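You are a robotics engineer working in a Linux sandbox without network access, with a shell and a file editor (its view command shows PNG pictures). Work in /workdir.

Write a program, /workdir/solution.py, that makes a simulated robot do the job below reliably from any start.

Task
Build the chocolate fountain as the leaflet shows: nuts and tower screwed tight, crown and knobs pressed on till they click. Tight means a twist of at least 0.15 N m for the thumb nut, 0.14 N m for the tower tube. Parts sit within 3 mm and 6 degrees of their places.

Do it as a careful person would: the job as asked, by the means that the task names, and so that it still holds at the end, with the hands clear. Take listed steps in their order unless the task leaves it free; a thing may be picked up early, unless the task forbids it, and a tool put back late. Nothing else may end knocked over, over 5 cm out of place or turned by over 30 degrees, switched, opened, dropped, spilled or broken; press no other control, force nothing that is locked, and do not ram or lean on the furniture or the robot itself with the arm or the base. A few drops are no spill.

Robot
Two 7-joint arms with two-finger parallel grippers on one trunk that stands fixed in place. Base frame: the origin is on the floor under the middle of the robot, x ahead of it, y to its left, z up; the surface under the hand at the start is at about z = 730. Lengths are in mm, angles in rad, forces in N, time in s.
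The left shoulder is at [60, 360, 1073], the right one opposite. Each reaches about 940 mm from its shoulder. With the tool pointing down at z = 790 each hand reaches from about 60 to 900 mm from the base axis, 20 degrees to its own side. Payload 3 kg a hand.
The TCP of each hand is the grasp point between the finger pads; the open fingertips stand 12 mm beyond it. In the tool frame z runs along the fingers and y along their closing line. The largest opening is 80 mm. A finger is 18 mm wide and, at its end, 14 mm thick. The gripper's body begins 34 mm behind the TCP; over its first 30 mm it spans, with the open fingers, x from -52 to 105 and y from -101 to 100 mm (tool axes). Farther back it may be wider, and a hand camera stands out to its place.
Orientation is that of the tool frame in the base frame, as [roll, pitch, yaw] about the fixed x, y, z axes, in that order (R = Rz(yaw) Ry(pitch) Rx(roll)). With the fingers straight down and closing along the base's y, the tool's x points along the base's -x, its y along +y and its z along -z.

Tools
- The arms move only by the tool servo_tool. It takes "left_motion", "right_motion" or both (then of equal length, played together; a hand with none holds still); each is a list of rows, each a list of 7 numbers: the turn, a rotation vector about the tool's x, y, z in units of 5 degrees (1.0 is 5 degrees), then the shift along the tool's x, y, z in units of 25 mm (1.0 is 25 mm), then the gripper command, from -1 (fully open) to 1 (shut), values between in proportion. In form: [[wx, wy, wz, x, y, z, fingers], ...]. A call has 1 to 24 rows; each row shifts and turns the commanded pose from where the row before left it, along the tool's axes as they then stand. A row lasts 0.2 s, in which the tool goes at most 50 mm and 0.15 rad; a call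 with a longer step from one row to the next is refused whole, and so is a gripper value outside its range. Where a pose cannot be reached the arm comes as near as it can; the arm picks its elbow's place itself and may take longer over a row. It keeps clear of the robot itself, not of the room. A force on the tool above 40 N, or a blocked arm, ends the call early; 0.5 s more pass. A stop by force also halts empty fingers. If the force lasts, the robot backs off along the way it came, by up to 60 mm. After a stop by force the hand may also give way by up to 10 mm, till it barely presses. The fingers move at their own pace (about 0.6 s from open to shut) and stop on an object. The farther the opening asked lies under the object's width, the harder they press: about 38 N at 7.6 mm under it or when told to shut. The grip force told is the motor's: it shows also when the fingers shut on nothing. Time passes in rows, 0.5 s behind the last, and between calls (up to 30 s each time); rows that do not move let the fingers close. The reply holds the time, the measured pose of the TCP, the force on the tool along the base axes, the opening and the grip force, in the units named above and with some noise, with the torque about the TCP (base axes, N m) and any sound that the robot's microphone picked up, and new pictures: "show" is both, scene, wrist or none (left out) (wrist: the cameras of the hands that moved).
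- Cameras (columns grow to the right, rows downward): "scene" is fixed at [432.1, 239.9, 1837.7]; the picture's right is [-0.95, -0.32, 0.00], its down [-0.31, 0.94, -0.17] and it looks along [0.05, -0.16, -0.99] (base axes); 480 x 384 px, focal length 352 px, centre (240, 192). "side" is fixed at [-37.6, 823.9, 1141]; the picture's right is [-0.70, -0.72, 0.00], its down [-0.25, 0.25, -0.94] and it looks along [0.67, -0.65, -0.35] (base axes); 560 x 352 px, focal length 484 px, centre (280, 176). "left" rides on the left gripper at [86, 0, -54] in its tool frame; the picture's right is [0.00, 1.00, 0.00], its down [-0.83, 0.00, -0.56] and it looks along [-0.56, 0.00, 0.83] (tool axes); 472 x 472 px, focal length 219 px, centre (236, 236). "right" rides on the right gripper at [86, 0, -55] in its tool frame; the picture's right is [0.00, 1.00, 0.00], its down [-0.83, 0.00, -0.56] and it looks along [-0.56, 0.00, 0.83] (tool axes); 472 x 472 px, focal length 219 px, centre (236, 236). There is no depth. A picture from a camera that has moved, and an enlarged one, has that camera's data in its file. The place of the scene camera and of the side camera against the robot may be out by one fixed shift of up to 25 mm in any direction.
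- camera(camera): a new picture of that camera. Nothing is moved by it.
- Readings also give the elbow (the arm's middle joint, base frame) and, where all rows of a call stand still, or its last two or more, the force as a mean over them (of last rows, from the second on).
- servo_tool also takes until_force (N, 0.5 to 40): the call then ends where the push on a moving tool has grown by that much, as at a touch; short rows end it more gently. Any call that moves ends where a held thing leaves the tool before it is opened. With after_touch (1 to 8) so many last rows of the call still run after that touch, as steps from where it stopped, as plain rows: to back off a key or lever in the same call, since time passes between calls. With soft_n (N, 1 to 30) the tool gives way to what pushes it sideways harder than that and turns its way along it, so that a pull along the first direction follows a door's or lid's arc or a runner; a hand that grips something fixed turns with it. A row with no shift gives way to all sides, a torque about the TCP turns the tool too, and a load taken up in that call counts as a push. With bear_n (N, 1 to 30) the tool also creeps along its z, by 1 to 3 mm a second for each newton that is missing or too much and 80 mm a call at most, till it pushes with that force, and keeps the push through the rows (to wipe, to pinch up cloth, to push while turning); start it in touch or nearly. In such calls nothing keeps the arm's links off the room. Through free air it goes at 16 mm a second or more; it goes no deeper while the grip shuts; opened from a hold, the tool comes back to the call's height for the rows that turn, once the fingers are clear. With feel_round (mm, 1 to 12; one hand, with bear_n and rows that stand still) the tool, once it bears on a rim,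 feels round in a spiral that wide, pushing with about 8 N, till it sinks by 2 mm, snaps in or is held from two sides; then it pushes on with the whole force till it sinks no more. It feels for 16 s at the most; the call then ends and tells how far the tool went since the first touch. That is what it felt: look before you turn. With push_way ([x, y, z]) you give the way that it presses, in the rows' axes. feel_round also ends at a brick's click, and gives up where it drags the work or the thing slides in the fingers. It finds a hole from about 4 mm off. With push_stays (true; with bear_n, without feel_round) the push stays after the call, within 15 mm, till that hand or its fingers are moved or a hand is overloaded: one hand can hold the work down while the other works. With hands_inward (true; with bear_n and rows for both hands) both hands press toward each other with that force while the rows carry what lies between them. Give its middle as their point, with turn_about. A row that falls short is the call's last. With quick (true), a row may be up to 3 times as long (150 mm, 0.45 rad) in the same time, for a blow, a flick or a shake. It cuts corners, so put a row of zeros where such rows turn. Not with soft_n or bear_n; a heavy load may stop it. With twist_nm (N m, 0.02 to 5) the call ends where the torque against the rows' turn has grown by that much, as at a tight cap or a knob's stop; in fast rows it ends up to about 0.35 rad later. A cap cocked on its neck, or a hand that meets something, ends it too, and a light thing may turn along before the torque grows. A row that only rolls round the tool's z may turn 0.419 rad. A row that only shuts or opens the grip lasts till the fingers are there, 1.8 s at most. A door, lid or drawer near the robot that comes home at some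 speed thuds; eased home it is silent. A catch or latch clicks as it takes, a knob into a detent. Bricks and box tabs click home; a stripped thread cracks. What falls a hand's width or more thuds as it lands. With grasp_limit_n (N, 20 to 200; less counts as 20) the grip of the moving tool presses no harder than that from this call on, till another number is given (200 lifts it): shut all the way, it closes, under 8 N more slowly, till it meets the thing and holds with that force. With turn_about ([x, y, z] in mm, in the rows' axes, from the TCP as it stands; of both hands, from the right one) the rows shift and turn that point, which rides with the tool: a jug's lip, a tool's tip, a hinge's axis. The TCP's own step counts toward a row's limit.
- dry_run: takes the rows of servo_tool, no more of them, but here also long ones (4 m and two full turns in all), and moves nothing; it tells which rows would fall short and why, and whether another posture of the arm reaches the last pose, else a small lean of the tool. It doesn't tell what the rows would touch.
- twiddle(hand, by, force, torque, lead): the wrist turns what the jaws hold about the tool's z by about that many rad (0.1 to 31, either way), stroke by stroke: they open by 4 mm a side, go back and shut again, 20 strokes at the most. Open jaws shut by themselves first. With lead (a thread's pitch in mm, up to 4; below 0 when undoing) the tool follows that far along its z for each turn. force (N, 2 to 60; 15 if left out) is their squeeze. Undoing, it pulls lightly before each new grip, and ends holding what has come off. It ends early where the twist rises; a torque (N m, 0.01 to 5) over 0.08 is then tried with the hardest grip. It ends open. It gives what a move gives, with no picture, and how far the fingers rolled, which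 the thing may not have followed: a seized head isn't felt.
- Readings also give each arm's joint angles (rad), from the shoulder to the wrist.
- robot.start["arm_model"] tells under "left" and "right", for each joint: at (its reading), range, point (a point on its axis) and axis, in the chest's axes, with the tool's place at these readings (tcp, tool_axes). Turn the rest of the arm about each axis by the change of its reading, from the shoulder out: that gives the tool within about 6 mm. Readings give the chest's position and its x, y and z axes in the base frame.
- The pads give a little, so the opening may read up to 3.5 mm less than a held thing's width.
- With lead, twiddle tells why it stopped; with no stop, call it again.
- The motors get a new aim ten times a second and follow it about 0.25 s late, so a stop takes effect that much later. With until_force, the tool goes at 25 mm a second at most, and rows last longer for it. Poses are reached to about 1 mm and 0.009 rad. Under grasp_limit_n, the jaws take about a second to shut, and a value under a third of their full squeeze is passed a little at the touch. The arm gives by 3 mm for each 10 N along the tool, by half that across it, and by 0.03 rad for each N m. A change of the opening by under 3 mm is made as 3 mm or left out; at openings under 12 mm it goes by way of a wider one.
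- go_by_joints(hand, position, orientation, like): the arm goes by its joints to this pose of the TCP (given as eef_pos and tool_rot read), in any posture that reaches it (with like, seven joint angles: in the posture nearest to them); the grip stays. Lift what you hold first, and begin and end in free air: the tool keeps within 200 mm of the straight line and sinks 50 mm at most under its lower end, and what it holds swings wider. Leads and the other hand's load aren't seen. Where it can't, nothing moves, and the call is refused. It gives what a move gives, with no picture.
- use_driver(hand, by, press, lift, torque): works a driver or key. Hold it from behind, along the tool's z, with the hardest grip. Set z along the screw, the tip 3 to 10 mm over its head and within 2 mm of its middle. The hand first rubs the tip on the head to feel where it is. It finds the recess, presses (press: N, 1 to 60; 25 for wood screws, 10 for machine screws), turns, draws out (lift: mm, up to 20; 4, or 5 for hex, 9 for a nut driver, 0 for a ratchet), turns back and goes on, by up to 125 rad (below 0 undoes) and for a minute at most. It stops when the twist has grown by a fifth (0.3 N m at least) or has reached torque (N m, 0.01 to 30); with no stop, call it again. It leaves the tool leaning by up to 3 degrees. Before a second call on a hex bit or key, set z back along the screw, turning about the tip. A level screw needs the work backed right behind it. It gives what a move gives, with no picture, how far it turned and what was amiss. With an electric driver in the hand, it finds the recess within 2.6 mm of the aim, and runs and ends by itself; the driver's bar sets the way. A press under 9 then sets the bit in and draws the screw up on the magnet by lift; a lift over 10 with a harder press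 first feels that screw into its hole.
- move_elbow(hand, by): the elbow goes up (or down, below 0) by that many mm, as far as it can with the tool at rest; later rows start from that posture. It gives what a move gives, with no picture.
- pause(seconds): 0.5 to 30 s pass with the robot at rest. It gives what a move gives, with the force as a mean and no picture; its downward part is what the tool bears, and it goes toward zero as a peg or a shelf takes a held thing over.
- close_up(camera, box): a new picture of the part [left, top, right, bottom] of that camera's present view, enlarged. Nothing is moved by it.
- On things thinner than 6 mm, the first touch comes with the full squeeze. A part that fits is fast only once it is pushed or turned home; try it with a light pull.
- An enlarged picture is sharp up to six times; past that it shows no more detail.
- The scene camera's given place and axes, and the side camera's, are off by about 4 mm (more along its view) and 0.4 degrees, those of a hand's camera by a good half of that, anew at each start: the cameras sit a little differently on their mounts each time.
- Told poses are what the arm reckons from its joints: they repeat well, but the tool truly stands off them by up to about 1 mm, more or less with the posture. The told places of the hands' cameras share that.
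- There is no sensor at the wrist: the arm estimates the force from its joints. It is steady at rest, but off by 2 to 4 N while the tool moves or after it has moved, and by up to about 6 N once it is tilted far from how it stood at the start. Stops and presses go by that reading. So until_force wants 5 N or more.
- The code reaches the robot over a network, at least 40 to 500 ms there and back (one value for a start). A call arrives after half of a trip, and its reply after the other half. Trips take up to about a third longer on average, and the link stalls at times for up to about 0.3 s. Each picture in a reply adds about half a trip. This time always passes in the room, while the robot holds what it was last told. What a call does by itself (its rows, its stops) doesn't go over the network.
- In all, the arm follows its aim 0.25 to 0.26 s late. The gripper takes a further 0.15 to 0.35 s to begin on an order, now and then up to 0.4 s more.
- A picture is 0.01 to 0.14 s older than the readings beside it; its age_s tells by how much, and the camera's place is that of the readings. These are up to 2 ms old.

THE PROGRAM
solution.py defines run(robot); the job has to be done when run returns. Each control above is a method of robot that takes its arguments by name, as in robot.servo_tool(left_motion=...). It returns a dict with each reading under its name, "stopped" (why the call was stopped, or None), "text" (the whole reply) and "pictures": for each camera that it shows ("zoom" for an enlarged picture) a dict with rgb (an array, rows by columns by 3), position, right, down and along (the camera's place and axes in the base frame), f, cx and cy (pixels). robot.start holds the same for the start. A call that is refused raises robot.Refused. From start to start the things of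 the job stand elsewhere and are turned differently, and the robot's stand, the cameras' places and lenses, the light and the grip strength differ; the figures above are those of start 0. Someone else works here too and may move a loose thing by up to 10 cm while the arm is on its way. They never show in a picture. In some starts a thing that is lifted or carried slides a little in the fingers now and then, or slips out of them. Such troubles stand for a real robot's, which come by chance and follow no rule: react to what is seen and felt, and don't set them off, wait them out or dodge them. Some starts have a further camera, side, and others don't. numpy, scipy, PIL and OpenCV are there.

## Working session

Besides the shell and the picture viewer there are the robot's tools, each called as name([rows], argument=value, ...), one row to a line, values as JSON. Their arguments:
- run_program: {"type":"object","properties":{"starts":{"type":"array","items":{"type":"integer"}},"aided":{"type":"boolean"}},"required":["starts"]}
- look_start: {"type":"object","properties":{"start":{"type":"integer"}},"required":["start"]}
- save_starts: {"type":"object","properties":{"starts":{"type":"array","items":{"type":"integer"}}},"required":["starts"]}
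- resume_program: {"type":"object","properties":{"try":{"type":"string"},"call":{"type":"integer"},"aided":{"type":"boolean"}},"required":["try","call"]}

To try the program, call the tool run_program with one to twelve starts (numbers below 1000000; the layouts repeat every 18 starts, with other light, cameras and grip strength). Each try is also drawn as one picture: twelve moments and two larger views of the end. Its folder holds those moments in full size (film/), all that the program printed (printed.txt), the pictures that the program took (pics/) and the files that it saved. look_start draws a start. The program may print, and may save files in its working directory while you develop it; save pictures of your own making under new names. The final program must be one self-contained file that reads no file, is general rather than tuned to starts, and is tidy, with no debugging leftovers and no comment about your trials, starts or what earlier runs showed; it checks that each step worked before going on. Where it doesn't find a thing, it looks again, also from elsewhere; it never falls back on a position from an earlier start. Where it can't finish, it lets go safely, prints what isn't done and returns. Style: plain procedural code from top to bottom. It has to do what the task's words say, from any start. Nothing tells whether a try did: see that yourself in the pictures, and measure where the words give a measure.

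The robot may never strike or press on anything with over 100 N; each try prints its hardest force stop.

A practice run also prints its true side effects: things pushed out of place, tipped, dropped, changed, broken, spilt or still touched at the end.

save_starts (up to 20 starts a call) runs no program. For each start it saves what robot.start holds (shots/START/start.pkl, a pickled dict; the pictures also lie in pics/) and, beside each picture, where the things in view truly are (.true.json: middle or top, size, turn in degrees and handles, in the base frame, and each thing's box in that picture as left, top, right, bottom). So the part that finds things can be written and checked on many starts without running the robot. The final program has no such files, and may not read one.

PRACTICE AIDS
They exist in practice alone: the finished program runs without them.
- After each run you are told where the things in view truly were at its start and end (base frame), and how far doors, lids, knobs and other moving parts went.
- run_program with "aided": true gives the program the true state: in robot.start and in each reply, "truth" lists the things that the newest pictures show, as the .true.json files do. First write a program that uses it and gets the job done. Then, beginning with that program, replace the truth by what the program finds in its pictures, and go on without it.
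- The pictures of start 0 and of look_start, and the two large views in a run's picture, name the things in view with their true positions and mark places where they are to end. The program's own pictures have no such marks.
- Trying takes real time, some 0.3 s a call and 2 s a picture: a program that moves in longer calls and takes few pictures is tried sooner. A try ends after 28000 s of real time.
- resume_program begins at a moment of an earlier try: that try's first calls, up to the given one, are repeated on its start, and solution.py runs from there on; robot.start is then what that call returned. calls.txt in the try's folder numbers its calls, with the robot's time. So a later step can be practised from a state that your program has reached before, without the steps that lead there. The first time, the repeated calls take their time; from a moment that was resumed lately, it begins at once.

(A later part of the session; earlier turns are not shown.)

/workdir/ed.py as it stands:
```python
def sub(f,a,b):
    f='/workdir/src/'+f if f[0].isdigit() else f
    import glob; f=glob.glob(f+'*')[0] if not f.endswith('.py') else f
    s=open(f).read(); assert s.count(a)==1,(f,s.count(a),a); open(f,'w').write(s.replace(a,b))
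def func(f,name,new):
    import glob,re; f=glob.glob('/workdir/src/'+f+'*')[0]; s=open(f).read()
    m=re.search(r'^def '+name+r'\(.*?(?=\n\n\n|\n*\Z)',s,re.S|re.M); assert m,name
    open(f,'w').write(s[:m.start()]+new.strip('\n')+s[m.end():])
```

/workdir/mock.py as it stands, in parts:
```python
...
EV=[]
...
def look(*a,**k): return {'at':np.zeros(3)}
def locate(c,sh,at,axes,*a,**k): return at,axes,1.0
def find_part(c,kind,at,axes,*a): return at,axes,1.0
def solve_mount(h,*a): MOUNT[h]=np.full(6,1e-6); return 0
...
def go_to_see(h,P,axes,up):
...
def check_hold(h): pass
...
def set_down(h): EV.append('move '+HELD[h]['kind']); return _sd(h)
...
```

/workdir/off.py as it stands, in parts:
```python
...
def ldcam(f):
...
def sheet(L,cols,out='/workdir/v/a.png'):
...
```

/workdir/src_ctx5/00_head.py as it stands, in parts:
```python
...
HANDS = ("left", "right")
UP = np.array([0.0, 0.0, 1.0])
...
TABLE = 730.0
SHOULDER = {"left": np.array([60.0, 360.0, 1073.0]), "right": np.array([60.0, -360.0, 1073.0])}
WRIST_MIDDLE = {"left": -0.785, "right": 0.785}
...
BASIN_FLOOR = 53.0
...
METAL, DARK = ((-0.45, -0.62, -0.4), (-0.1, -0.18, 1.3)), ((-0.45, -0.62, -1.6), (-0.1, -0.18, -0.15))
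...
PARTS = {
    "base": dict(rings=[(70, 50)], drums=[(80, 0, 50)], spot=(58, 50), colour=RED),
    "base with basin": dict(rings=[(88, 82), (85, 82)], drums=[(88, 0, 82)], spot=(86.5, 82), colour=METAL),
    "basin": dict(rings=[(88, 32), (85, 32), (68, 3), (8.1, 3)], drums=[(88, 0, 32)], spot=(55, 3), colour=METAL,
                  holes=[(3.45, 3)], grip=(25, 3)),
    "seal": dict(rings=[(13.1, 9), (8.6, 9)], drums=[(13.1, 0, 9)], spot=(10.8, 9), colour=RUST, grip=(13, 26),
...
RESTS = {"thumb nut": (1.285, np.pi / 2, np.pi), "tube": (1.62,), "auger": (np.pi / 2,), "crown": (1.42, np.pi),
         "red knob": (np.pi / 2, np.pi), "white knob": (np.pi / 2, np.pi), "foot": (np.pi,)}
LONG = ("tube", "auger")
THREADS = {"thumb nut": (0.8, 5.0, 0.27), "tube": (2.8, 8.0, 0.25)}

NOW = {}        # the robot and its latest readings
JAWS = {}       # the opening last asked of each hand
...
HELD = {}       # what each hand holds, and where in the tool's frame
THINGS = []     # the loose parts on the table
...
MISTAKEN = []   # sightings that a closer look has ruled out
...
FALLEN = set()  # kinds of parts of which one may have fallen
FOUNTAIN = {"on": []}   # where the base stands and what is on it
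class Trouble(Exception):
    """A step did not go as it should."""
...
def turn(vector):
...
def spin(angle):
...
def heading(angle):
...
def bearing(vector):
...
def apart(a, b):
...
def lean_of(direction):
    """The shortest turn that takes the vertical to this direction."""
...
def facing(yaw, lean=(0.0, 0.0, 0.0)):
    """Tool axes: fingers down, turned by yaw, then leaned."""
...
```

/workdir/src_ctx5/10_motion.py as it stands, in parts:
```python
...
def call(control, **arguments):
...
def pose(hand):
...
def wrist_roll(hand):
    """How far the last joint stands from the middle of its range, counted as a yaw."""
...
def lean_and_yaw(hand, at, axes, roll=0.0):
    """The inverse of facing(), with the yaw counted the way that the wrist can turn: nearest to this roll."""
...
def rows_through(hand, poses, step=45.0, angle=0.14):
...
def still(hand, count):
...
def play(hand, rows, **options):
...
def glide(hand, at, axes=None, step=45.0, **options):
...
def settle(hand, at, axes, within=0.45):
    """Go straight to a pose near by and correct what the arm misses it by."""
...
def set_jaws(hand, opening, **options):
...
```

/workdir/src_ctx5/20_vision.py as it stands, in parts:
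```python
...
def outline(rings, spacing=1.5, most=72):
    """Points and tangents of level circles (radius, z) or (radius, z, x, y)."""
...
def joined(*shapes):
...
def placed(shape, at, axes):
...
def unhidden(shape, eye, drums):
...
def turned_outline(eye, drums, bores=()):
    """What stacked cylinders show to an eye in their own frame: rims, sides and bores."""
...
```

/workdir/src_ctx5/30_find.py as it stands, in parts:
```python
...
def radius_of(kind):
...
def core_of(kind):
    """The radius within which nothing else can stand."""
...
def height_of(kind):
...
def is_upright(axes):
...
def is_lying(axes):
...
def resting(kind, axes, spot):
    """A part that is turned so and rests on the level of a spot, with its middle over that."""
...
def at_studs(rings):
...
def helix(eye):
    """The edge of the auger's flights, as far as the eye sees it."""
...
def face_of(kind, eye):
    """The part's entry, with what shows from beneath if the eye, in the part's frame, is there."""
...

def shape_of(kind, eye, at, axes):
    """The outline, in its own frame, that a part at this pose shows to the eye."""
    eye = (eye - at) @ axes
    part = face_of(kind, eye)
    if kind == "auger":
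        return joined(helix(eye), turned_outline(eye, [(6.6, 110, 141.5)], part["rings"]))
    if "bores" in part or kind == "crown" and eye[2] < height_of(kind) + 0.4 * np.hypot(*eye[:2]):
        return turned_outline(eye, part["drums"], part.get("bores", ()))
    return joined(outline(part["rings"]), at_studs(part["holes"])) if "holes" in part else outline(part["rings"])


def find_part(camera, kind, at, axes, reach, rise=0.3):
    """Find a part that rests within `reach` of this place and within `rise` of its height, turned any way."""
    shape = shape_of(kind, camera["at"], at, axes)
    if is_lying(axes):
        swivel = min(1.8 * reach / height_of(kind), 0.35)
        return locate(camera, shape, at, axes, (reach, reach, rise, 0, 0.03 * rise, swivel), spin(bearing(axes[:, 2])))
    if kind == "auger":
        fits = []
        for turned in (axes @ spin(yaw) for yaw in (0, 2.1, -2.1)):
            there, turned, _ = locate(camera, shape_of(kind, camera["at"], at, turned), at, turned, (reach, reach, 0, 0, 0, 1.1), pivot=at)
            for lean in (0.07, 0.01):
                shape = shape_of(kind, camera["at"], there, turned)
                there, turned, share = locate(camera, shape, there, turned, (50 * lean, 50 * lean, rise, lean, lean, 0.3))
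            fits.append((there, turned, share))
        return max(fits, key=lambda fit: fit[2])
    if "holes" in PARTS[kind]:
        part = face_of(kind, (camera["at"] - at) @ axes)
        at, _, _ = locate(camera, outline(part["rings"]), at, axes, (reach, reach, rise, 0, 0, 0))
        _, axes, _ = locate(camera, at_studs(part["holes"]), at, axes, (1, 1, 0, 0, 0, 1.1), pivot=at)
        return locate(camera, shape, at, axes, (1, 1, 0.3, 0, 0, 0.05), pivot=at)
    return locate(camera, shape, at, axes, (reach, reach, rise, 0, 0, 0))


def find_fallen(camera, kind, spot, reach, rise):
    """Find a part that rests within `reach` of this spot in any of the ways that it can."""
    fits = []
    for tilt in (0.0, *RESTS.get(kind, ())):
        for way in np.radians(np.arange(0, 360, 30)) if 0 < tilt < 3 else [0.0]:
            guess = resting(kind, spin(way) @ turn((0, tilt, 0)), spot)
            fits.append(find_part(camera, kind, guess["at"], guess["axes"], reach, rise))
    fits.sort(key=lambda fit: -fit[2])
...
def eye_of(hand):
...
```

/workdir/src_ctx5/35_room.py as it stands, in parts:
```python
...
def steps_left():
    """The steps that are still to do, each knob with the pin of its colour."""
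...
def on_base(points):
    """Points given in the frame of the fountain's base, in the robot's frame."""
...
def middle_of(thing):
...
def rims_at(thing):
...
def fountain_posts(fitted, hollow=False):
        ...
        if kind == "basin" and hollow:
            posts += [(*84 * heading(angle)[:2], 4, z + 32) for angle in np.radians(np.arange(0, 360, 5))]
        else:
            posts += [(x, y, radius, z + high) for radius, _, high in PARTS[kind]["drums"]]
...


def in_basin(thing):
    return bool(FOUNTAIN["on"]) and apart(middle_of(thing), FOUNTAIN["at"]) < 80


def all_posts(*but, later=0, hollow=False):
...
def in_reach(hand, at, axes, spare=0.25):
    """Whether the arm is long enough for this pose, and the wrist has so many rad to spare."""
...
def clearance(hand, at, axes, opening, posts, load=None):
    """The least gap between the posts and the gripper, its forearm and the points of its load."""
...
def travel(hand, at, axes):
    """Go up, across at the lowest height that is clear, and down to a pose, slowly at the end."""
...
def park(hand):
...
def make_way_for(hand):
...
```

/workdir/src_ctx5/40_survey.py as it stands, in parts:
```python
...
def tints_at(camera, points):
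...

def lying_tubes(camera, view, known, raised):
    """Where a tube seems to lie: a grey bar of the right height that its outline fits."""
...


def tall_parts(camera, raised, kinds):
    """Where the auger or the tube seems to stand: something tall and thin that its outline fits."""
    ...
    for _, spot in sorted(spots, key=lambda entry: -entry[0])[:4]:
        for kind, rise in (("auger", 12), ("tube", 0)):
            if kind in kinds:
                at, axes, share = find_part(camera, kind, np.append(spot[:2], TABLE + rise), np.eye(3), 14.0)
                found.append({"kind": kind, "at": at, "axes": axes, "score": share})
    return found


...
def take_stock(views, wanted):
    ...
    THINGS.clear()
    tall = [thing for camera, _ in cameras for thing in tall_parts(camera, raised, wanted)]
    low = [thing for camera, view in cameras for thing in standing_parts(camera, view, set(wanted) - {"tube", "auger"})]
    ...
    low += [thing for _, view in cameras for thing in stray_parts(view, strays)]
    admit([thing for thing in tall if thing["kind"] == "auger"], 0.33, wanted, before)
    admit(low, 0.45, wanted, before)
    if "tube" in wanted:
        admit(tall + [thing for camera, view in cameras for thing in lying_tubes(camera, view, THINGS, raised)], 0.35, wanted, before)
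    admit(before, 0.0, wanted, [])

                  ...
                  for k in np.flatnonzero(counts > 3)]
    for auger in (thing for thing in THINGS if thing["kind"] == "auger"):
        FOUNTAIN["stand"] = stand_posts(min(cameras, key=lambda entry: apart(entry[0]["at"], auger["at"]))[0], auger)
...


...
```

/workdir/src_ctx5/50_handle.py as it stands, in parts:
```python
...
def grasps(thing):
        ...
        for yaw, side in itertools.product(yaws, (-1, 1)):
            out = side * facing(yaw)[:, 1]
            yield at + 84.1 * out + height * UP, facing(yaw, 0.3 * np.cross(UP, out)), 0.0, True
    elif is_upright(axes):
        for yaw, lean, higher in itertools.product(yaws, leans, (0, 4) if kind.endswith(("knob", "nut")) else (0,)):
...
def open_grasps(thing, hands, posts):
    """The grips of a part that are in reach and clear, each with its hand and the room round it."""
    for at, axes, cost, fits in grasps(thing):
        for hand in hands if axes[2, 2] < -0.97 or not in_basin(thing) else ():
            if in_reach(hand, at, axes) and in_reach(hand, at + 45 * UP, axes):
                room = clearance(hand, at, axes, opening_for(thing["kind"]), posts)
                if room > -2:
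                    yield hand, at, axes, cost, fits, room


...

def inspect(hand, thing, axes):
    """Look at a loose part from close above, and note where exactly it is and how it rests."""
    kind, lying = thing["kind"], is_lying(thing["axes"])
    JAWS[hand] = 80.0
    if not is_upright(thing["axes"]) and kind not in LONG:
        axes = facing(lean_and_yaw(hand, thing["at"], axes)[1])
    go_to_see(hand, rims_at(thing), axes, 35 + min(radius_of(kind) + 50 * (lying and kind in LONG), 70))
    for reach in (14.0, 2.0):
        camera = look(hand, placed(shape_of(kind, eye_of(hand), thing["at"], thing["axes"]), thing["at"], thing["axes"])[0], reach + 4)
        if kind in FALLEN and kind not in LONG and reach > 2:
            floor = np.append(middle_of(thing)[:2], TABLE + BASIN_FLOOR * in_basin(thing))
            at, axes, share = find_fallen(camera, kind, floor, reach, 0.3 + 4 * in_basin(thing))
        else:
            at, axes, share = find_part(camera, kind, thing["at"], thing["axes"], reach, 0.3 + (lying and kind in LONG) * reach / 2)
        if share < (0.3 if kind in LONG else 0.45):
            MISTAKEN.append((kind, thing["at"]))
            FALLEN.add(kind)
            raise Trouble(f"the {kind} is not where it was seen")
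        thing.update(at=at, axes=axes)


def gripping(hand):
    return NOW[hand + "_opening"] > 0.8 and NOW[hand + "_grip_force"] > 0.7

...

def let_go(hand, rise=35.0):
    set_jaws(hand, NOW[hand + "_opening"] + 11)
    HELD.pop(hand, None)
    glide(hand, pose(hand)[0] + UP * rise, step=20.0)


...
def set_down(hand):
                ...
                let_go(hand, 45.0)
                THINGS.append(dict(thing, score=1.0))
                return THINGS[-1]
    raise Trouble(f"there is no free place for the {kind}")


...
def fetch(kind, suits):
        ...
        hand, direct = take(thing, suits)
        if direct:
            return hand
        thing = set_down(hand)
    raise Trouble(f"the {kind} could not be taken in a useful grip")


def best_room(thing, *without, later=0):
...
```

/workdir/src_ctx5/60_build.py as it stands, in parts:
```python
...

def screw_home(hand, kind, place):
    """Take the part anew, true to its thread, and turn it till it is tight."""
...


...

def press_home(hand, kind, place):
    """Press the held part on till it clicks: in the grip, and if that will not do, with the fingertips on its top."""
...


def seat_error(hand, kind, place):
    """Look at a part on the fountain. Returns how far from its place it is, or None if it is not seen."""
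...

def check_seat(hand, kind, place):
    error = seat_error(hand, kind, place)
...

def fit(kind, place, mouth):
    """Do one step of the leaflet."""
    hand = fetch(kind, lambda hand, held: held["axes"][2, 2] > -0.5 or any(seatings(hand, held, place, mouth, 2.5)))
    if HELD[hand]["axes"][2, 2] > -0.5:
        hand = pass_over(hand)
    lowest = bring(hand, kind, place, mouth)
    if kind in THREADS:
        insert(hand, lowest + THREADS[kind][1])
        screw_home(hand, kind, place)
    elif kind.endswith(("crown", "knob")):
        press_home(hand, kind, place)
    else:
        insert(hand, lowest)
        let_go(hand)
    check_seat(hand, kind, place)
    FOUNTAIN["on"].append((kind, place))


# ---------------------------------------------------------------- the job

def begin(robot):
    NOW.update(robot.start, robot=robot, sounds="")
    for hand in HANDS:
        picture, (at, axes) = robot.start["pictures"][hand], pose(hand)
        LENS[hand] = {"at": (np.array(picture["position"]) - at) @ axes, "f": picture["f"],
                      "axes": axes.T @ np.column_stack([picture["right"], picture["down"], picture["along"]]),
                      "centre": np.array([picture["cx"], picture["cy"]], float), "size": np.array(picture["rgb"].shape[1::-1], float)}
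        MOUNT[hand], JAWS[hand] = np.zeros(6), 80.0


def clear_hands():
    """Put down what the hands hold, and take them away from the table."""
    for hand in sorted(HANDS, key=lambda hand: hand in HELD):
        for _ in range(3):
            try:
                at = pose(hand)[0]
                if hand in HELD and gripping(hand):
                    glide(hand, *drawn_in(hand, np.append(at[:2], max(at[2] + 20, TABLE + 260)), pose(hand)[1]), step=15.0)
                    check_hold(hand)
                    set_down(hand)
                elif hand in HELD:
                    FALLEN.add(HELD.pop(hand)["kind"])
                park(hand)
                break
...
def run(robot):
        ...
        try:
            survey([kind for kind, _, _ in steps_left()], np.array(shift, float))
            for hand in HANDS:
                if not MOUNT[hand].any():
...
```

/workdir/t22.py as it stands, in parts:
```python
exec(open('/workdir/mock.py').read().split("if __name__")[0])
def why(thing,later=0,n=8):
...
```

View /workdir/v/a.png

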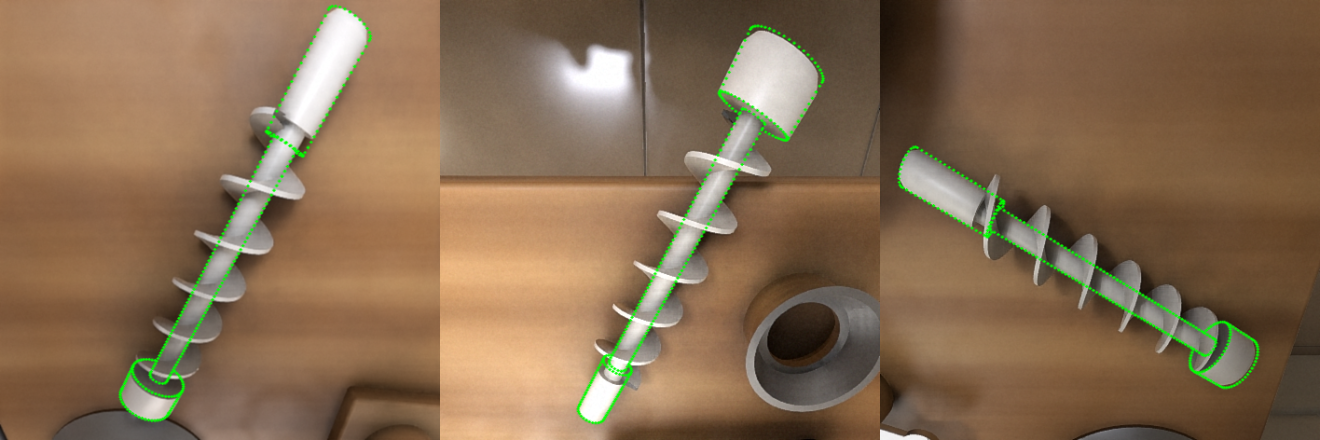

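```bash
cd /workdir; cat > p4.py <<'E'
from ed import *
# ---- shapes
func('30','shape_of','''
def shape_of(kind, eye, at, axes):
    """The outline, in its own frame, that a part at this pose shows to the eye."""
    eye = (eye - at) @ axes
    part = face_of(kind, eye)
    if kind == "auger" and axes[2, 2] > 0.9:
        return joined(helix(eye), turned_outline(eye, [(6.6, 110, 141.5)], part["rings"]))
    if kind == "auger":
        return turned_outline(eye, [(12.5, 0, 14), (4, 14, 117), (6.6, 117, 141.5)])
    if "bores" in part or kind == "crown" and eye[2] < height_of(kind) + 0.4 * np.hypot(*eye[:2]):
        return turned_outline(eye, part["drums"], part.get("bores", ()))
    return joined(outline(part["rings"]), at_studs(part["holes"])) if "holes" in part else outline(part["rings"])
''')
func('30','find_part','''
def find_part(camera, kind, at, axes, reach, rise=0.3):
    """Find a part within `reach` of this place and within `rise` of its height. One that is not on a level may lean."""
    shape, lean = shape_of(kind, camera["at"], at, axes), 0.04 * max(rise - 2, 0)
    if is_lying(axes):
        swivel = min(1.8 * reach / height_of(kind), 0.35)
        at, axes, share = locate(camera, shape, at, axes, (reach, reach, rise, 0, 0.03 * rise, swivel), spin(bearing(axes[:, 2])))
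        if kind == "auger":
            fits = [locate(camera, helix((camera["at"] - at) @ turned), at, turned, (0, 0, 0, 0, 0, 0.6), axes, at)
                    for turned in (axes @ spin(yaw) for yaw in range(6))]
            _, axes, flights = max(fits, key=lambda fit: fit[2])
            share = (share + flights) / 2
        return at, axes, share
    if kind == "auger":
        fits = []
        for turned in (axes @ spin(yaw) for yaw in (0, 2.1, -2.1)):
            shape = shape_of(kind, camera["at"], at, turned)
            there, turned, _ = locate(camera, shape, at, turned, (reach, reach, 0, 0, 0, 1.1), pivot=at)
            for lean in (0.07, 0.01):
                shape = shape_of(kind, camera["at"], there, turned)
                there, turned, share = locate(camera, shape, there, turned, (50 * lean, 50 * lean, rise, lean, lean, 0.3))
            fits.append((there, turned, share))
        return max(fits, key=lambda fit: fit[2])
    if "holes" in PARTS[kind]:
        part = face_of(kind, (camera["at"] - at) @ axes)
        at, axes, _ = locate(camera, outline(part["rings"]), at, axes, (reach, reach, rise, lean, lean, 0))
        _, axes, _ = locate(camera, at_studs(part["holes"]), at, axes, (1 + 10 * lean, 1 + 10 * lean, 0, 0, 0, 1.1), axes, at)
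        return locate(camera, shape, at, axes, (1, 1, 0.3 + 10 * lean, lean / 2, lean / 2, 0.05), pivot=at)
    return locate(camera, shape, at, axes, (reach, reach, rise, lean, lean, 0))
''')
# ---- room
sub('35','''            posts += [(*84 * heading(angle)[:2], 4, z + 32) for angle in np.radians(np.arange(0, 360, 5))]
''','''            posts += [(*out * heading(angle)[:2], 4, z + high) for angle in np.radians(np.arange(0, 360, 5))
                      for out, high in ((77, 17), (84, 32))]
''')
func('35','in_basin','''
def in_basin(thing):
    return apart(middle_of(thing), FOUNTAIN["at"]) < 80
''')
# ---- survey
func('40','lying_tubes','''
def lying_parts(camera, view, raised, kinds):
    """Where the tube or the auger seems to lie: a pale bar that its outline fits."""
    grid = view["grid"][::3, ::3]
    grey = np.clip((view["wood"] - view["tint"])[..., :2].sum(2) / 0.5, 0, 1) * view["seen"]
    grey = cv2.blur(grey.astype(np.float32), (3, 3))[::3, ::3].copy()
    for thing in THINGS:
        grey[np.linalg.norm(grid - thing["at"] - 15 * UP, axis=2) < core_of(thing["kind"]) + 3] = 0
    across, along = np.meshgrid(*2 * [np.arange(-84.0, 85.0, 3.0)])
    angles, scores = np.radians(np.arange(0, 180, 6)), []
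    for angle in angles:
        u, v = along * np.cos(angle) + across * np.sin(angle), across * np.cos(angle) - along * np.sin(angle)
        bar, left, right, ends = (cv2.filter2D(grey, -1, mask / mask.sum()) for mask in (
            (abs(u) < 60) & (abs(v) < 10), (abs(u) < 60) & (abs(v - 25) < 5), (abs(u) < 60) & (abs(v + 25) < 5),
            (abs(abs(u) - 76) < 8) & (abs(v) < 10)))
        scores.append(bar - 0.5 * np.minimum(left, right) - 0.2 * (left + right) - 0.4 * ends)
    found, best = [], np.max(scores, 0)
    for index, kind, way in itertools.product(peaks(best, 13, 0.2, 5), kinds, (0, np.pi)):
        angle = way + angles[np.argmax([score[index] for score in scores])]
        guess = resting(kind, spin(angle) @ turn((0, RESTS[kind][0], 0)), np.append(grid[index][:2], TABLE))
        at, axes, share = find_part(camera, kind, guess["at"], guess["axes"], 13.0, 1.0)
        local = (raised - at) @ axes
        support = ((np.hypot(local[:, 0], local[:, 1]) < 24) & (abs(local[:, 2] - 62) < 62)).sum()
        score = 0.7 * share + 0.3 * best[index] + 0.2 * (min(support / 300, 1) if kind == "tube" else share)
        found.append({"kind": kind, "at": at, "axes": axes, "score": score})
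    return found
''')
sub('40','def tall_parts(camera, raised, kinds):','def tall_parts(camera, raised, kinds, before):')
sub('40','''        for kind, rise in (("auger", 12), ("tube", 0)):
            if kind in kinds:
                at, axes, share = find_part(camera, kind, np.append(spot[:2], TABLE + rise), np.eye(3), 14.0)
                found.append({"kind": kind, "at": at, "axes": axes, "score": share})
''','''        bare = any(apart(thing["at"], spot) < 25 and thing["at"][2] < TABLE + 6 for thing in before if thing["kind"] == "auger")
        for kind in set(LONG) & set(kinds):
            level = TABLE + 12 * (kind == "auger" and not bare)
            at, axes, share = find_part(camera, kind, np.append(spot[:2], level), np.eye(3), 14.0)
            found.append({"kind": kind, "at": at, "axes": axes, "score": share})
''')
sub('40','tall_parts(camera, raised, wanted)]','tall_parts(camera, raised, wanted, before)]')
sub('40','''    admit([thing for thing in tall if thing["kind"] == "auger"], 0.33, wanted, before)
    admit(low, 0.45, wanted, before)
    if "tube" in wanted:
        admit(tall + [thing for camera, view in cameras for thing in lying_tubes(camera, view, THINGS, raised)], 0.35, wanted, before)
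''','''    admit([thing for thing in tall if thing["kind"] == "auger" not in FALLEN], 0.33, wanted, before)
    admit(low, 0.45, wanted, before)
    lying = {"tube", *FALLEN} & set(LONG) & set(wanted)
    admit(tall + [thing for camera, view in cameras for thing in lying_parts(camera, view, raised, lying)], 0.33, wanted, before)
''')
sub('40','''for thing in THINGS if thing["kind"] == "auger"):''','''for thing in THINGS if thing["kind"] == "auger" and is_upright(thing["axes"]) and thing["at"][2] > TABLE + 6):''')
# ---- handling
sub('50','''            out = side * facing(yaw)[:, 1]
            yield at + 84.1 * out + height * UP, facing(yaw, 0.3 * np.cross(UP, out)), 0.0, True
''','''            out, tilt = side * facing(yaw)[:, 1], turn(lean_of(axes[:, 2]))
            yield at + tilt @ (84.1 * out + height * UP), tilt @ facing(yaw, 0.3 * np.cross(UP, out)), 0.0, True
''')
sub('50','''    for at, axes, cost, fits in grasps(thing):
        for hand in hands if axes[2, 2] < -0.97 or not in_basin(thing) else ():
            if in_reach(hand, at, axes) and in_reach(hand, at + 45 * UP, axes):
                room = clearance(hand, at, axes, opening_for(thing["kind"]), posts)
                if room > -2:
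                    yield hand, at, axes, cost, fits, room
''','''    for (at, axes, cost, fits), hand in itertools.product(grasps(thing), hands):
        if in_reach(hand, at, axes) and in_reach(hand, at + 45 * UP, axes) and (axes[2, 2] < -0.85 or not in_basin(thing)):
            room = clearance(hand, at, axes, opening_for(thing["kind"]), posts)
            if room > -2:
                yield hand, at, axes, cost, fits and not in_basin(thing), room
''')
func('50','inspect','''
def inspect(hand, thing, axes):
    """Look at a loose part from close above, and note where exactly it is and how it rests."""
    kind, inside = thing["kind"], in_basin(thing)
    long_way = kind in LONG and is_lying(thing["axes"])
    JAWS[hand] = 80.0
    if not is_upright(thing["axes"]) and kind not in LONG:
        axes = facing(lean_and_yaw(hand, thing["at"], axes)[1])
    go_to_see(hand, rims_at(thing), axes, 35 + min(radius_of(kind) + 50 * long_way, 70))
    for reach in (14.0, 2.0):
        shape = shape_of(kind, eye_of(hand), thing["at"], thing["axes"])
        camera = look(hand, placed(shape, thing["at"], thing["axes"])[0], reach + 4)
        rise = 0.3 + reach / 2 * (long_way or inside)
        if kind in FALLEN and kind not in LONG and reach > 2 and not inside:
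            at, axes, share = find_fallen(camera, kind, np.append(middle_of(thing)[:2], TABLE), reach, rise)
        else:
            at, axes, share = find_part(camera, kind, thing["at"], thing["axes"], reach, rise)
        if share < (0.3 if kind in LONG else 0.45):
            MISTAKEN.append((kind, thing["at"]))
            FALLEN.add(kind)
            raise Trouble(f"the {kind} is not where it was seen")
        thing.update(at=at, axes=axes)
''')
sub('50','''                THINGS.append(dict(thing, score=1.0))
''','''                FOUNTAIN.pop("left at", None)
                THINGS.append(dict(thing, score=1.0))
''')
# ---- fitting
func('60','screw_home','''
def screw_home(hand, kind, place, height):
    """Take a part that stands so high over its place, true to its thread, and turn it till it is tight."""
    pitch, length, torque = THREADS[kind]
    settle(hand, on_base(place) + UP * (height + PARTS[kind]["grip"][0]), facing(lean_and_yaw(hand, *pose(hand))[1]))
    for _ in range(int(length / pitch) + 2):
        reply = call("twiddle", hand=hand, by=12.0, force=30, torque=torque, lead=pitch)
        if reply["stopped"]:
            break
    JAWS[hand] = NOW[hand + "_opening"]
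    at, axes = pose(hand)
    excess = wrist_roll(hand) - np.clip(wrist_roll(hand), -2, 2)
    play(hand, rows_through(hand, [(at + 35 * UP, axes), (at + 35 * UP, spin(-excess) @ axes)], 20.0) + still(hand, 2))
    if "twist" not in (reply["stopped"] or ""):
        raise Trouble(f"the {kind} did not get tight")
''')
func('60','insert','''
def feel_round(hand):
    play(hand, still(hand, 3), bear_n=8, feel_round=3, push_way=[float(each) for each in -UP @ pose(hand)[1]])


def insert(hand, height):
    """Lower the held part into its place, feeling round for the way in if it stands on a rim."""
    kind = HELD[hand]["kind"]
    if lower(hand, height - (0 if kind.endswith(("tier", "sleeve")) else 3)) > 6:
        feel_round(hand)
    check_grip(hand)
    if held_pose(hand)[0][2] > height + 4:
        raise Trouble(f"the {kind} does not go into its place")
''')
func('60','press_home','''
def press_on(hand, height):
    """Push the held part onto its seat, as hard as the grip bears."""
    NOW["sounds"] = ""
    if lower(hand, height - 6, 7, 1.5, 13) > 14:
        feel_round(hand)
    if HELD[hand]["kind"] == "crown" and not clicked():
        lower(hand, height - 6, 15, 1.5, 13)


def press_home(hand, kind, place):
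    """Press on a part's top with the fingertips till it clicks."""
    top = on_base(place) + UP * (height_of(kind) + 12)
    set_jaws(hand, 35 * (kind == "crown"))
    settle(hand, top + 14 * UP, facing(lean_and_yaw(hand, *pose(hand))[1]))
    for force in (30, 30, 36):
        if not clicked():
            glide(hand, top - 14 * UP, step=1.5, until_force=force)
    glide(hand, top + 20 * UP)
    set_jaws(hand, opening_for(kind))
    if not clicked():
        raise Trouble(f"the {kind} did not click")
''')
func('60','seat_error','''
def seat_errors(hand, kind, place, near):
    """Look at a part on the fountain, from up to three poses. Yields how far from its place it is seen."""
    column = [(radius, low + there[2] - place[2], high + there[2] - place[2])
              for name, there in FOUNTAIN["on"] if name in LONG for radius, low, high in PARTS[name]["drums"]]
    slack = 2 if kind == "auger" else 1
    for up, yaw in ((0, 0), (50, 0.7), (70, -1.2))[not near:]:
        if up:
            JAWS[hand] = 80.0
            top = outline(PARTS[kind]["rings"][:1])[0] + place
            go_to_see(hand, on_base(top), spin(yaw) @ facing(lean_and_yaw(hand, *pose(hand))[1]), up)
        eye, shape = (eye_of(hand) - on_base(place)) @ FOUNTAIN["axes"], outline(PARTS[kind]["rings"])
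        if kind == "auger":
            shape = turned_outline(eye, [(6.6, 100, 141.5)])
            shape = tuple(array[shape[0][:, 2] > 122] for array in shape)
        elif column and not place[:2].any():
            shape = unhidden(shape, eye, column)
        camera = look(hand, on_base(shape[0] + place), 14)
        at, _, share = locate(camera, shape, on_base(place), FOUNTAIN["axes"], (slack, slack, 10, 0, 0, 0))
        if share > (0.3 if near else 0.45):
            yield at - on_base(place)
''')
func('60','check_seat','''
def finish(hand, kind, place, height):
    """Screw or press home a part that stands so high over its place, and see that it sits there."""
    if kind in THREADS:
        screw_home(hand, kind, place, height)
    elif kind in CLICKING and not clicked():
        press_home(hand, kind, place)
    if not any(np.linalg.norm(error) < 3 for error in seat_errors(hand, kind, place, True)):
        raise Trouble(f"the {kind} does not sit at its place")
    FOUNTAIN["on"].append((kind, place))
    FOUNTAIN.pop("left at", None)
    NOW["sounds"] = ""
''')
func('60','fit','''
def fit(kind, place, mouth):
    """Do one step of the leaflet."""
    hand = fetch(kind, lambda hand, held: held["axes"][2, 2] > -0.5 or any(seatings(hand, held, place, mouth, 2.5)))
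    if HELD[hand]["axes"][2, 2] > -0.5:
        hand = pass_over(hand)
    thread = THREADS[kind][1] if kind in THREADS else 0
    height = bring(hand, kind, place, mouth) + thread
    (press_on if kind in CLICKING else insert)(hand, height)
    let_go(hand, 0 if thread else 35)
    FOUNTAIN["left at"] = on_base(place)
    finish(hand, kind, place, thread)


def search_basin(hand, kind):
    """Look for a part that has fallen into the basin, or onto the base. Adds it to THINGS and tells if it was found."""
    floor = [(x, y, BASIN_FLOOR + 8) for x, y in itertools.product(range(-66, 67, 3), repeat=2) if np.hypot(x, y) < 68]
    floor = on_base(floor)
    for yaw in (0.0, 1.2):
        go_to_see(hand, floor, facing(bearing(FOUNTAIN["at"] - SHOULDER[hand]) + WRIST_MIDDLE[hand] + yaw), 100)
        camera, sightings = look(hand, floor, 25 + radius_of(kind)), []
        table = np.median(tints_at(camera, floor), axis=0) - np.mean(METAL, axis=0)

        def coloured(points):
            return PARTS[kind]["colour"] == METAL or (off_colour(tints_at(camera, points) - table, kind) < 0.1).mean()

        for x, y in itertools.product(range(-60, 61, 20), repeat=2):
            spot = on_base((x, y, BASIN_FLOOR + 8))
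            if np.hypot(x, y) < 75 and coloured(floor[np.linalg.norm(floor - spot, axis=1) < 15]) > 0.2:
                at, axes, share = find_fallen(camera, kind, spot, 12.0, 10.0)
                thing = {"kind": kind, "at": at, "axes": axes, "score": share}
                fitted = any(name == kind and apart(on_base(place), middle_of(thing)) < 15 for name, place in FOUNTAIN["on"])
                if not fitted and not mistakes_about(thing) and coloured(0.8 * rims_at(thing) + 0.2 * middle_of(thing)) > 0.6:
                    sightings.append(thing)
        best = max(sightings, key=lambda thing: thing["score"], default=None)
        if best and best["score"] > 0.5 and in_basin(best):
            THINGS[:] = [thing for thing in THINGS if not in_basin(thing) and not mistakes_about(thing)] + [best]
            return True
    return False


def take_up_again(kind, place):
    """Go on with a step whose part was let go or lost over the fountain. Tells if the part was found there."""
    hand = min(HANDS, key=lambda hand: apart(on_base(place), SHOULDER[hand]))
    make_way_for(hand)
    JAWS[hand] = 80.0
    if apart(FOUNTAIN["left at"], on_base(place)) < 25 and "holes" not in PARTS[kind]:
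        for error in seat_errors(hand, kind, place, False):
            if np.linalg.norm(error) < 3 or np.hypot(*error[:2]) < 3 and kind in (*THREADS, *CLICKING):
                JAWS[hand] = opening_for(kind)
                above = on_base(place) + UP * (PARTS[kind]["grip"][0] + 40)
                travel(hand, above, facing(lean_and_yaw(hand, *pose(hand))[1]))
                finish(hand, kind, place, max(error[2], 0))
                return True
    low = kind in ("basin", "seal", "foot", "thumb nut")
    return low and apart(FOUNTAIN["left at"], FOUNTAIN["at"]) < 130 and search_basin(hand, kind)
''')
sub('60','''                    FALLEN.add(HELD.pop(hand)["kind"])
''','''                    FOUNTAIN["left at"] = held_pose(hand)[0]
                    FALLEN.add(HELD.pop(hand)["kind"])
''')
sub('60','''            survey([kind for kind, _, _ in steps_left()], np.array(shift, float))
''','''            if not ("left at" in FOUNTAIN and take_up_again(*steps_left()[0][:2])):
                survey([kind for kind, _, _ in steps_left()], np.array(shift, float))
''')
sub('50','''    glide(hand, pose(hand)[0] + UP * rise, step=20.0)
''','''    if rise:
        glide(hand, pose(hand)[0] + UP * rise, step=20.0)
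''')
sub('50','def let_go(hand, rise=35.0):','def let_go(hand, rise):')
sub('00','''LONG = ("tube", "auger")
''','''LONG = ("tube", "auger")
CLICKING = ("crown", "red knob", "white knob")
''')
E
python3 p4.py; cat mock.py | cut -c1-220; cat mk.sh; cat t21.py | cut -c1-200
```

```text
"""mock.py layouts... : planner only, perfect vision"""
exec(open('/workdir/off.py').read())
import sys
NM={'fountain basin':'basin','shaft seal':'seal','tower foot':'foot','tower tube':'tube','spacer sleeve':'sleeve','heat knob':'red knob'}
WHITE_AT={0:(780,-40)}
try: WHITE_AT.update(json.load(open('/workdir/white.json')))
except Exception: pass
WHITE_AT={int(k):v for k,v in WHITE_AT.items()}
EV=[]
class Mock:
    class Refused(Exception): pass
    def __init__(s,n):
        s.start=pickle.load(open(f'/workdir/shots/{n}/start.pkl','rb')); s.st={k:v for k,v in s.start.items() if k!='pictures'}; s.t=0
        s.roll={h:np.sign(SHOULDER[h][1])*s.st[h+'_joint angles'][6]-WRIST_MIDDLE[h] for h in HANDS}
    def rep(s,**k): return dict(s.st,stopped=None,text='heard: snap',pictures={},**k)
    def servo_tool(s,**k):
        for h in HANDS:
            if h+'_motion' not in k: continue
            at=np.array(s.st[h+'_eef_pos'],float); A=Rotation.from_euler('xyz',s.st[h+'_tool_rot']).as_matrix()
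            for r in k[h+'_motion']:
                at=at+A@np.array(r[3:6])*25; A=A@turn(np.radians(np.array(r[:3])*5)); s.t+=.2
                s.roll[h]=lean_and_yaw(h,at,A,s.roll[h])[1]-bearing(at-207*A[:,2]-SHOULDER[h])-WRIST_MIDDLE[h]
                w=np.linalg.norm(wrist_of(h,at,A))
                if w>716 or w<200 or abs(s.roll[h])>2.89: EV.append(f'OUT({h[0]} w{w:.0f} r{s.roll[h]:.2f} {CUR[0]})')
            s.st[h+'_eef_pos']=at; s.st[h+'_tool_rot']=Rotation.from_matrix(A).as_euler('xyz'); s.st[h+'_opening']=(1-r[6])*40
            if s.st[h+'_opening']<24: s.st[h+'_opening']=PARTS[CUR[0]]['grip'][1]-1.2
            j=list(s.st[h+'_joint angles']); j[6]=np.sign(SHOULDER[h][1])*(s.roll[h]+WRIST_MIDDLE[h]); s.st[h+'_joint angles']=j
        return s.rep()
    def dry_run(s,**k): return dict(text='ok')
    def twiddle(s,**k): return dict(s.rep(),stopped='twist')
CUR=['basin']
def look(*a,**k): return {'at':np.zeros(3)}
def locate(c,sh,at,axes,*a,**k): return at,axes,1.0
def find_part(c,kind,at,axes,*a): return at,axes,1.0
def solve_mount(h,*a): MOUNT[h]=np.full(6,1e-6); return 0
def gripping(h): return True
_grip=grip
def grip(h,thing,*a):
    CUR[0]=thing['kind']; return _grip(h,thing,*a)
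_gts=go_to_see
def go_to_see(h,P,axes,up):
    _gts(h,P,axes,up); at,A=pose(h); r=at[2]-P[:,2].max()-up; d=np.linalg.norm(turn_of(axes.T@A))
    if r>45 or d>.1: EV.append(f'see({CUR[0]}{"*"*(h in HELD)} +{r:.0f} {d:.1f})')
def check_hold(h): pass
def load_layout(n,jit=0):
    FAILED.clear(); HELD.clear(); FOUNTAIN.clear()
    T,C,F=pickle.load(open(f'/workdir/v/stock{n}_0.pkl','rb'))
    if n==9: T=[t for t in T if t['kind']!='sleeve']+[t for t in pickle.load(open('/workdir/v/stock9_2.pkl','rb'))[0] if t['kind']=='sleeve']
    if jit: C=pickle.load(open(f'/workdir/v/stock{n}_{jit%3}.pkl','rb'))[1]
    THINGS[:]=T; CLUTTER[:]=C; FOUNTAIN.update(F)
    if jit:
        rng=np.random.default_rng(jit)
        for t in T: t['at'][:2]+=rng.normal(0,2,2)
TUBEYAW=-np.pi/2
_sd=set_down
def set_down(h): EV.append('move '+HELD[h]['kind']); return _sd(h)
_pu=pick_up
def pick_up(h,thing,at,axes):
    l=np.linalg.norm(lean_of(-axes[:,2])); r=clearance(h,at,axes,opening_for(thing['kind']),all_posts(thing))
    if (l>.1 and thing['kind']!='basin') or r<6: EV.append(f"{thing['kind']}:{h[0]} l{l:.2f} r{r:.0f}")
    return _pu(h,thing,at,axes)
def go(n,jit=0):
    EV.clear(); r=Mock(n); begin(r); load_layout(n,jit); t=time.time()
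    for h in HANDS: park(h)
    for h in HANDS:
        try: calibrate(h)
        except Trouble as e: EV.append('!!'+str(e))
    for kind,place,mouth in steps_left():
        CUR[0]=kind
        try:
            if kind in ("basin", "thumb nut", "tube", "large tier"):
                k=len(EV); move_cornered_parts(); EV[k:]=['early '+e for e in EV[k:]]
        except Trouble as e: EV.append('!!early '+str(e)); HELD.clear()
        if not any(t['kind']==kind for t in THINGS): continue
        try: fit(kind,place,mouth)
        except Trouble as e:
            EV.append('!!'+str(e)); HELD.clear(); FOUNTAIN['on'].append((kind,place))
            if kind not in [s[0] for s in steps_left()]: THINGS[:]=[t for t in THINGS if t['kind']!=kind]
    ev=[e for i,e in enumerate(EV) if not(e.startswith('OUT') and i and EV[i-1].startswith('OUT'))]
    print(n,f'{time.time()-t:.0f}s',' | '.join(ev),flush=True)
if __name__=='__main__':
    for a in sys.argv[1:]: go(*map(int,a.split('.')))
#!/bin/bash
export OMP_NUM_THREADS=1; cd /workdir
(python3 mock.py $(for i in 0 1 2 3 4 5 6 7 8; do echo $i$1; done) > m1.txt 2>&1 &  python3 mock.py $(for i in 9 10 11 12 13 14 15 16 17; do echo $i$1; done) > m2.txt 2>&1; wait); cat m1.txt m2.txt
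"""t21.py k starts... : survey offline"""
exec(open('/workdir/off.py').read())
import sys,os
ALL=[s[0] for s in STEPS]
NM={'base':'fountain base','basin':'fountain basin','seal':'shaft seal','foot':'tower foot','tube':'tower tube','sleeve':'spacer sleeve','red knob':'heat knob'}
def loadv(s,k):
    f=glob.glob(f'/workdir/runs/02[89]_start{s}/survey{k}.pkl')[0]
    views,L=pickle.load(open(f,'rb')); LENS.update(L)
    for h in HANDS:
        for c in views[h]: c['rgb']=cv2.imdecode(c['rgb'],1).astype(np.float32)
    return views
def test(s,k):
    FOUNTAIN.clear(); FOUNTAIN['on']=[]; THINGS.clear(); t=time.time()
    try: take_stock(loadv(s,k),ALL)
    except Trouble as e: print(s,k,e); return
    tr=truth(s)
    def err(f): return min([apart(middle_of(f),t['centre']) for t in tr if t['name']==NM.get(f['kind'],f['kind'])],default=-1)
    b=[t for t in tr if t['name']=='fountain base'][0]
    miss=[x for x in set(ALL) if ALL.count(x)>sum(t['kind']==x for t in THINGS)]
    ye=round(np.degrees(wrapped(bearing(FOUNTAIN['axes'][:,0])-np.radians(b['yaw']+90))))
    print(s,k,f'{time.time()-t:.0f}s yaw{ye}','red',FOUNTAIN['pins']['red knob'][1],'MISS',miss,'BAD',[(t['kind'],t['at'][:2].round().tolist(),round(float(t['score']),2)) for t in THINGS if err(t)>12+
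      'low',[(t['kind'],round(float(t['score']),2)) for t in THINGS if t['score']<.55],'white',[t['at'][:2].round().tolist() for t in THINGS if t['kind']=='white knob'],flush=True)
    pickle.dump((THINGS,CLUTTER,FOUNTAIN),open(f'/workdir/v/stock{s%18}_{k}.pkl','wb'))
if __name__=='__main__':
    for s in sys.argv[2:]:
        for k in sys.argv[1]: test(int(s),k)
```

```bash
cd /workdir; cat > p5.py <<'E'
from ed import *
sub('50','''        if direct:
            return hand
        thing = set_down(hand)
''','''        if direct:
            return hand
        if in_basin(thing):
            check_hold(hand)
        thing = set_down(hand)
''')
sub('60','if not fitted and not mistakes_about(thing) and','if not fitted and mistakes_about(thing) < 2 and')
sub('60','''            THINGS[:] = [thing for thing in THINGS if not in_basin(thing) and not mistakes_about(thing)] + [best]
''','''            THINGS[:] = [thing for thing in THINGS if thing["kind"] != kind or not in_basin(thing)] + [best]
''')
sub('/workdir/mock.py' if 0 else 'mock.py','''        try: fit(kind,place,mouth)
''','''        try:
            fit(kind,place,mouth)
            if AGAIN:
                FOUNTAIN['on'].pop(); FOUNTAIN['left at']=on_base(place); [park(h) for h in HANDS]; k=len(EV)
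                if kind in ('basin','seal','foot','thumb nut'):
                    h=min(HANDS,key=lambda h:apart(FOUNTAIN['at'],SHOULDER[h]))
                    for yaw in (0,1.2): go_to_see(h,on_base(outline([(66,61),(40,61)])[0]),facing(bearing(FOUNTAIN["at"] - SHOULDER[h]) + WRIST_MIDDLE[h] + yaw),100)
                if kind in ('basin','foot'): FOUNTAIN['on'].append((kind,place))
                else: take_up_again(kind,place)
                EV[k:]=[e for e in EV[k:] if not e.startswith('see')]
''')
sub('mock.py',"EV=[]\n","EV=[]\nimport os; AGAIN=os.environ.get('AGAIN')\n")
E
python3 p5.py; AGAIN=1 ./mk.sh | sed -E 's/see\([^)]*\)( \|)? ?//g' | cut -c1-260
cat > t25.py <<'E'
exec(open('off.py').read())
for s,ns,tr in ((54,(127,128,129,134,138),(605,-178)),(70,(117,118,119,124,128),(478,-40)),(74,(76,77,78,83,87),(603,401))):
    FOUNTAIN.clear(); FOUNTAIN['on']=[]; THINGS.clear()
    for n in ns[3:]:
        c=ldcam(f'runs/034_start{s}/c{n:03d}.pkl'); v=overhead(c); t=time.time()
        r=lying_parts(c,v,np.zeros((0,3)),['auger'])
        print(s,n,tr,f'{time.time()-t:.0f}s',[(middle_of(x)[:2].round().tolist(),x['axes'][:2,2].round(1).tolist(),round(float(x['score']),2)) for x in sorted(r,key=lambda x:-x['score'])[:3]])
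E
python3 t25.py
```

```text
0 23s medium tier:r l0.30 r16 | white knob:l l0.30 r9
1 23s early red knob:r l0.30 r4 | early move red knob | foot:l l0.30 r9 | move foot | thumb nut:r l0.30 r14 | thumb nut:r l0.00 r5 | tube:r l0.13 r16 | red knob:l l0.30 r20
2 20s tube:r l0.35 r22 | move tube | 
3 19s early move seal | tube:r l0.18 r4 | sleeve:l l0.30 r40
4 22s thumb nut:l l0.30 r5 | sleeve:l l0.30 r40
5 22s early tube:r l0.05 r-1 | early move tube | 
6 19s 
7 19s thumb nut:r l0.30 r15 | red knob:r l0.30 r40 | white knob:r l0.30 r40
8 17s early move white knob | move tube | 
9 21s thumb nut:l l0.30 r15 | move tube | 
10 27s early tube:r l0.26 r8 | early move tube | 
11 20s early tube:l l0.33 r7 | early move tube | 
12 17s tube:l l0.05 r2 | 
13 23s move tube | 
14 20s seal:r l0.30 r8 | white knob:r l0.30 r14
15 16s tube:l l0.33 r7 | move tube | 
16 14s early seal:r l0.30 r9 | early move seal | tube:r l0.33 r15 | medium tier:r l0.78 r24 | move medium tier
17 16s thumb nut:r l0.30 r17 | tube:l l0.33 r14 | auger:r l0.30 r40 | medium tier:r l0.30 r23
54 134 (605, -178) 14s [([562.0, -63.0], [-0.8, -0.6], 0.57), ([572.0, -57.0], [0.8, 0.6], 0.54), ([531.0, 158.0], [-0.1, -1.0], 0.39)]
54 138 (605, -178) 12s [([580.0, -54.0], [0.8, 0.6], 0.5), ([869.0, -52.0], [0.0, 1.0], 0.47), ([578.0, -55.0], [-0.8, -0.6], 0.46)]
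70 124 (478, -40) 14s [([980.0, 278.0], [1.0, -0.0], 0.46), ([984.0, 278.0], [-1.0, 0.0], 0.45), ([578.0, -25.0], [0.0, -1.0], 0.41)]
70 128 (478, -40) 18s [([661.0, -178.0], [-1.0, 0.2], 0.47), ([651.0, -176.0], [1.0, -0.2], 0.45), ([571.0, -20.0], [0.1, -1.0], 0.42)]
74 83 (603, 401) 16s [([603.0, 399.0], [-0.5, -0.9], 0.78), ([611.0, 398.0], [0.5, 0.8], 0.42), ([515.0, 58.0], [-0.2, -1.0], 0.4)]
74 87 (603, 401) 17s [([861.0, -161.0], [0.1, 1.0], 0.53), ([861.0, -161.0], [-0.1, -1.0], 0.52), ([514.0, 72.0], [-0.1, -1.0], 0.43)]
```

```bash
cd /workdir; cat > t25.py <<'E'
exec(open('off.py').read())
L=[]
_p=peaks
def peaks(score,*a):
    r=_p(score,13,.1,40); G=V['grid'][::3,::3]
    print([(i,round(float(score[k]),2),round(apart(G[k],TR))) for i,k in enumerate(r) if apart(G[k],TR)<30],'top',[round(float(score[k]),2) for k in r[:8]])
    im=cv2.cvtColor((np.clip(score,0,1)*255).astype(np.uint8),cv2.COLOR_GRAY2BGR); L.append(cv2.resize(im,(390,420)))
    L.append(cv2.resize(np.clip(V['tint']-V['wood'],-1,1)[...,::-1]*127+127,(390,420)).astype(np.uint8))
    return []
for s,n,TR in ((54,138,(605,-178)),(70,128,(478,-40)),(74,83,(603,401))):
    c=ldcam(f'runs/034_start{s}/c{n:03d}.pkl'); V=overhead(c)
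    lying_parts(c,V,np.zeros((0,3)),['auger'])
sheet(L[::2]+L[1::2],3)
E
python3 t25.py
```

```text
[(14, 0.56, 5)] top [0.88, 0.69, 0.69, 0.69, 0.65, 0.64, 0.64, 0.63]
[(19, 0.47, 3)] top [0.8, 0.75, 0.67, 0.67, 0.6, 0.58, 0.56, 0.55]
[(1, 0.69, 13)] top [0.71, 0.69, 0.69, 0.69, 0.68, 0.68, 0.67, 0.63]
```

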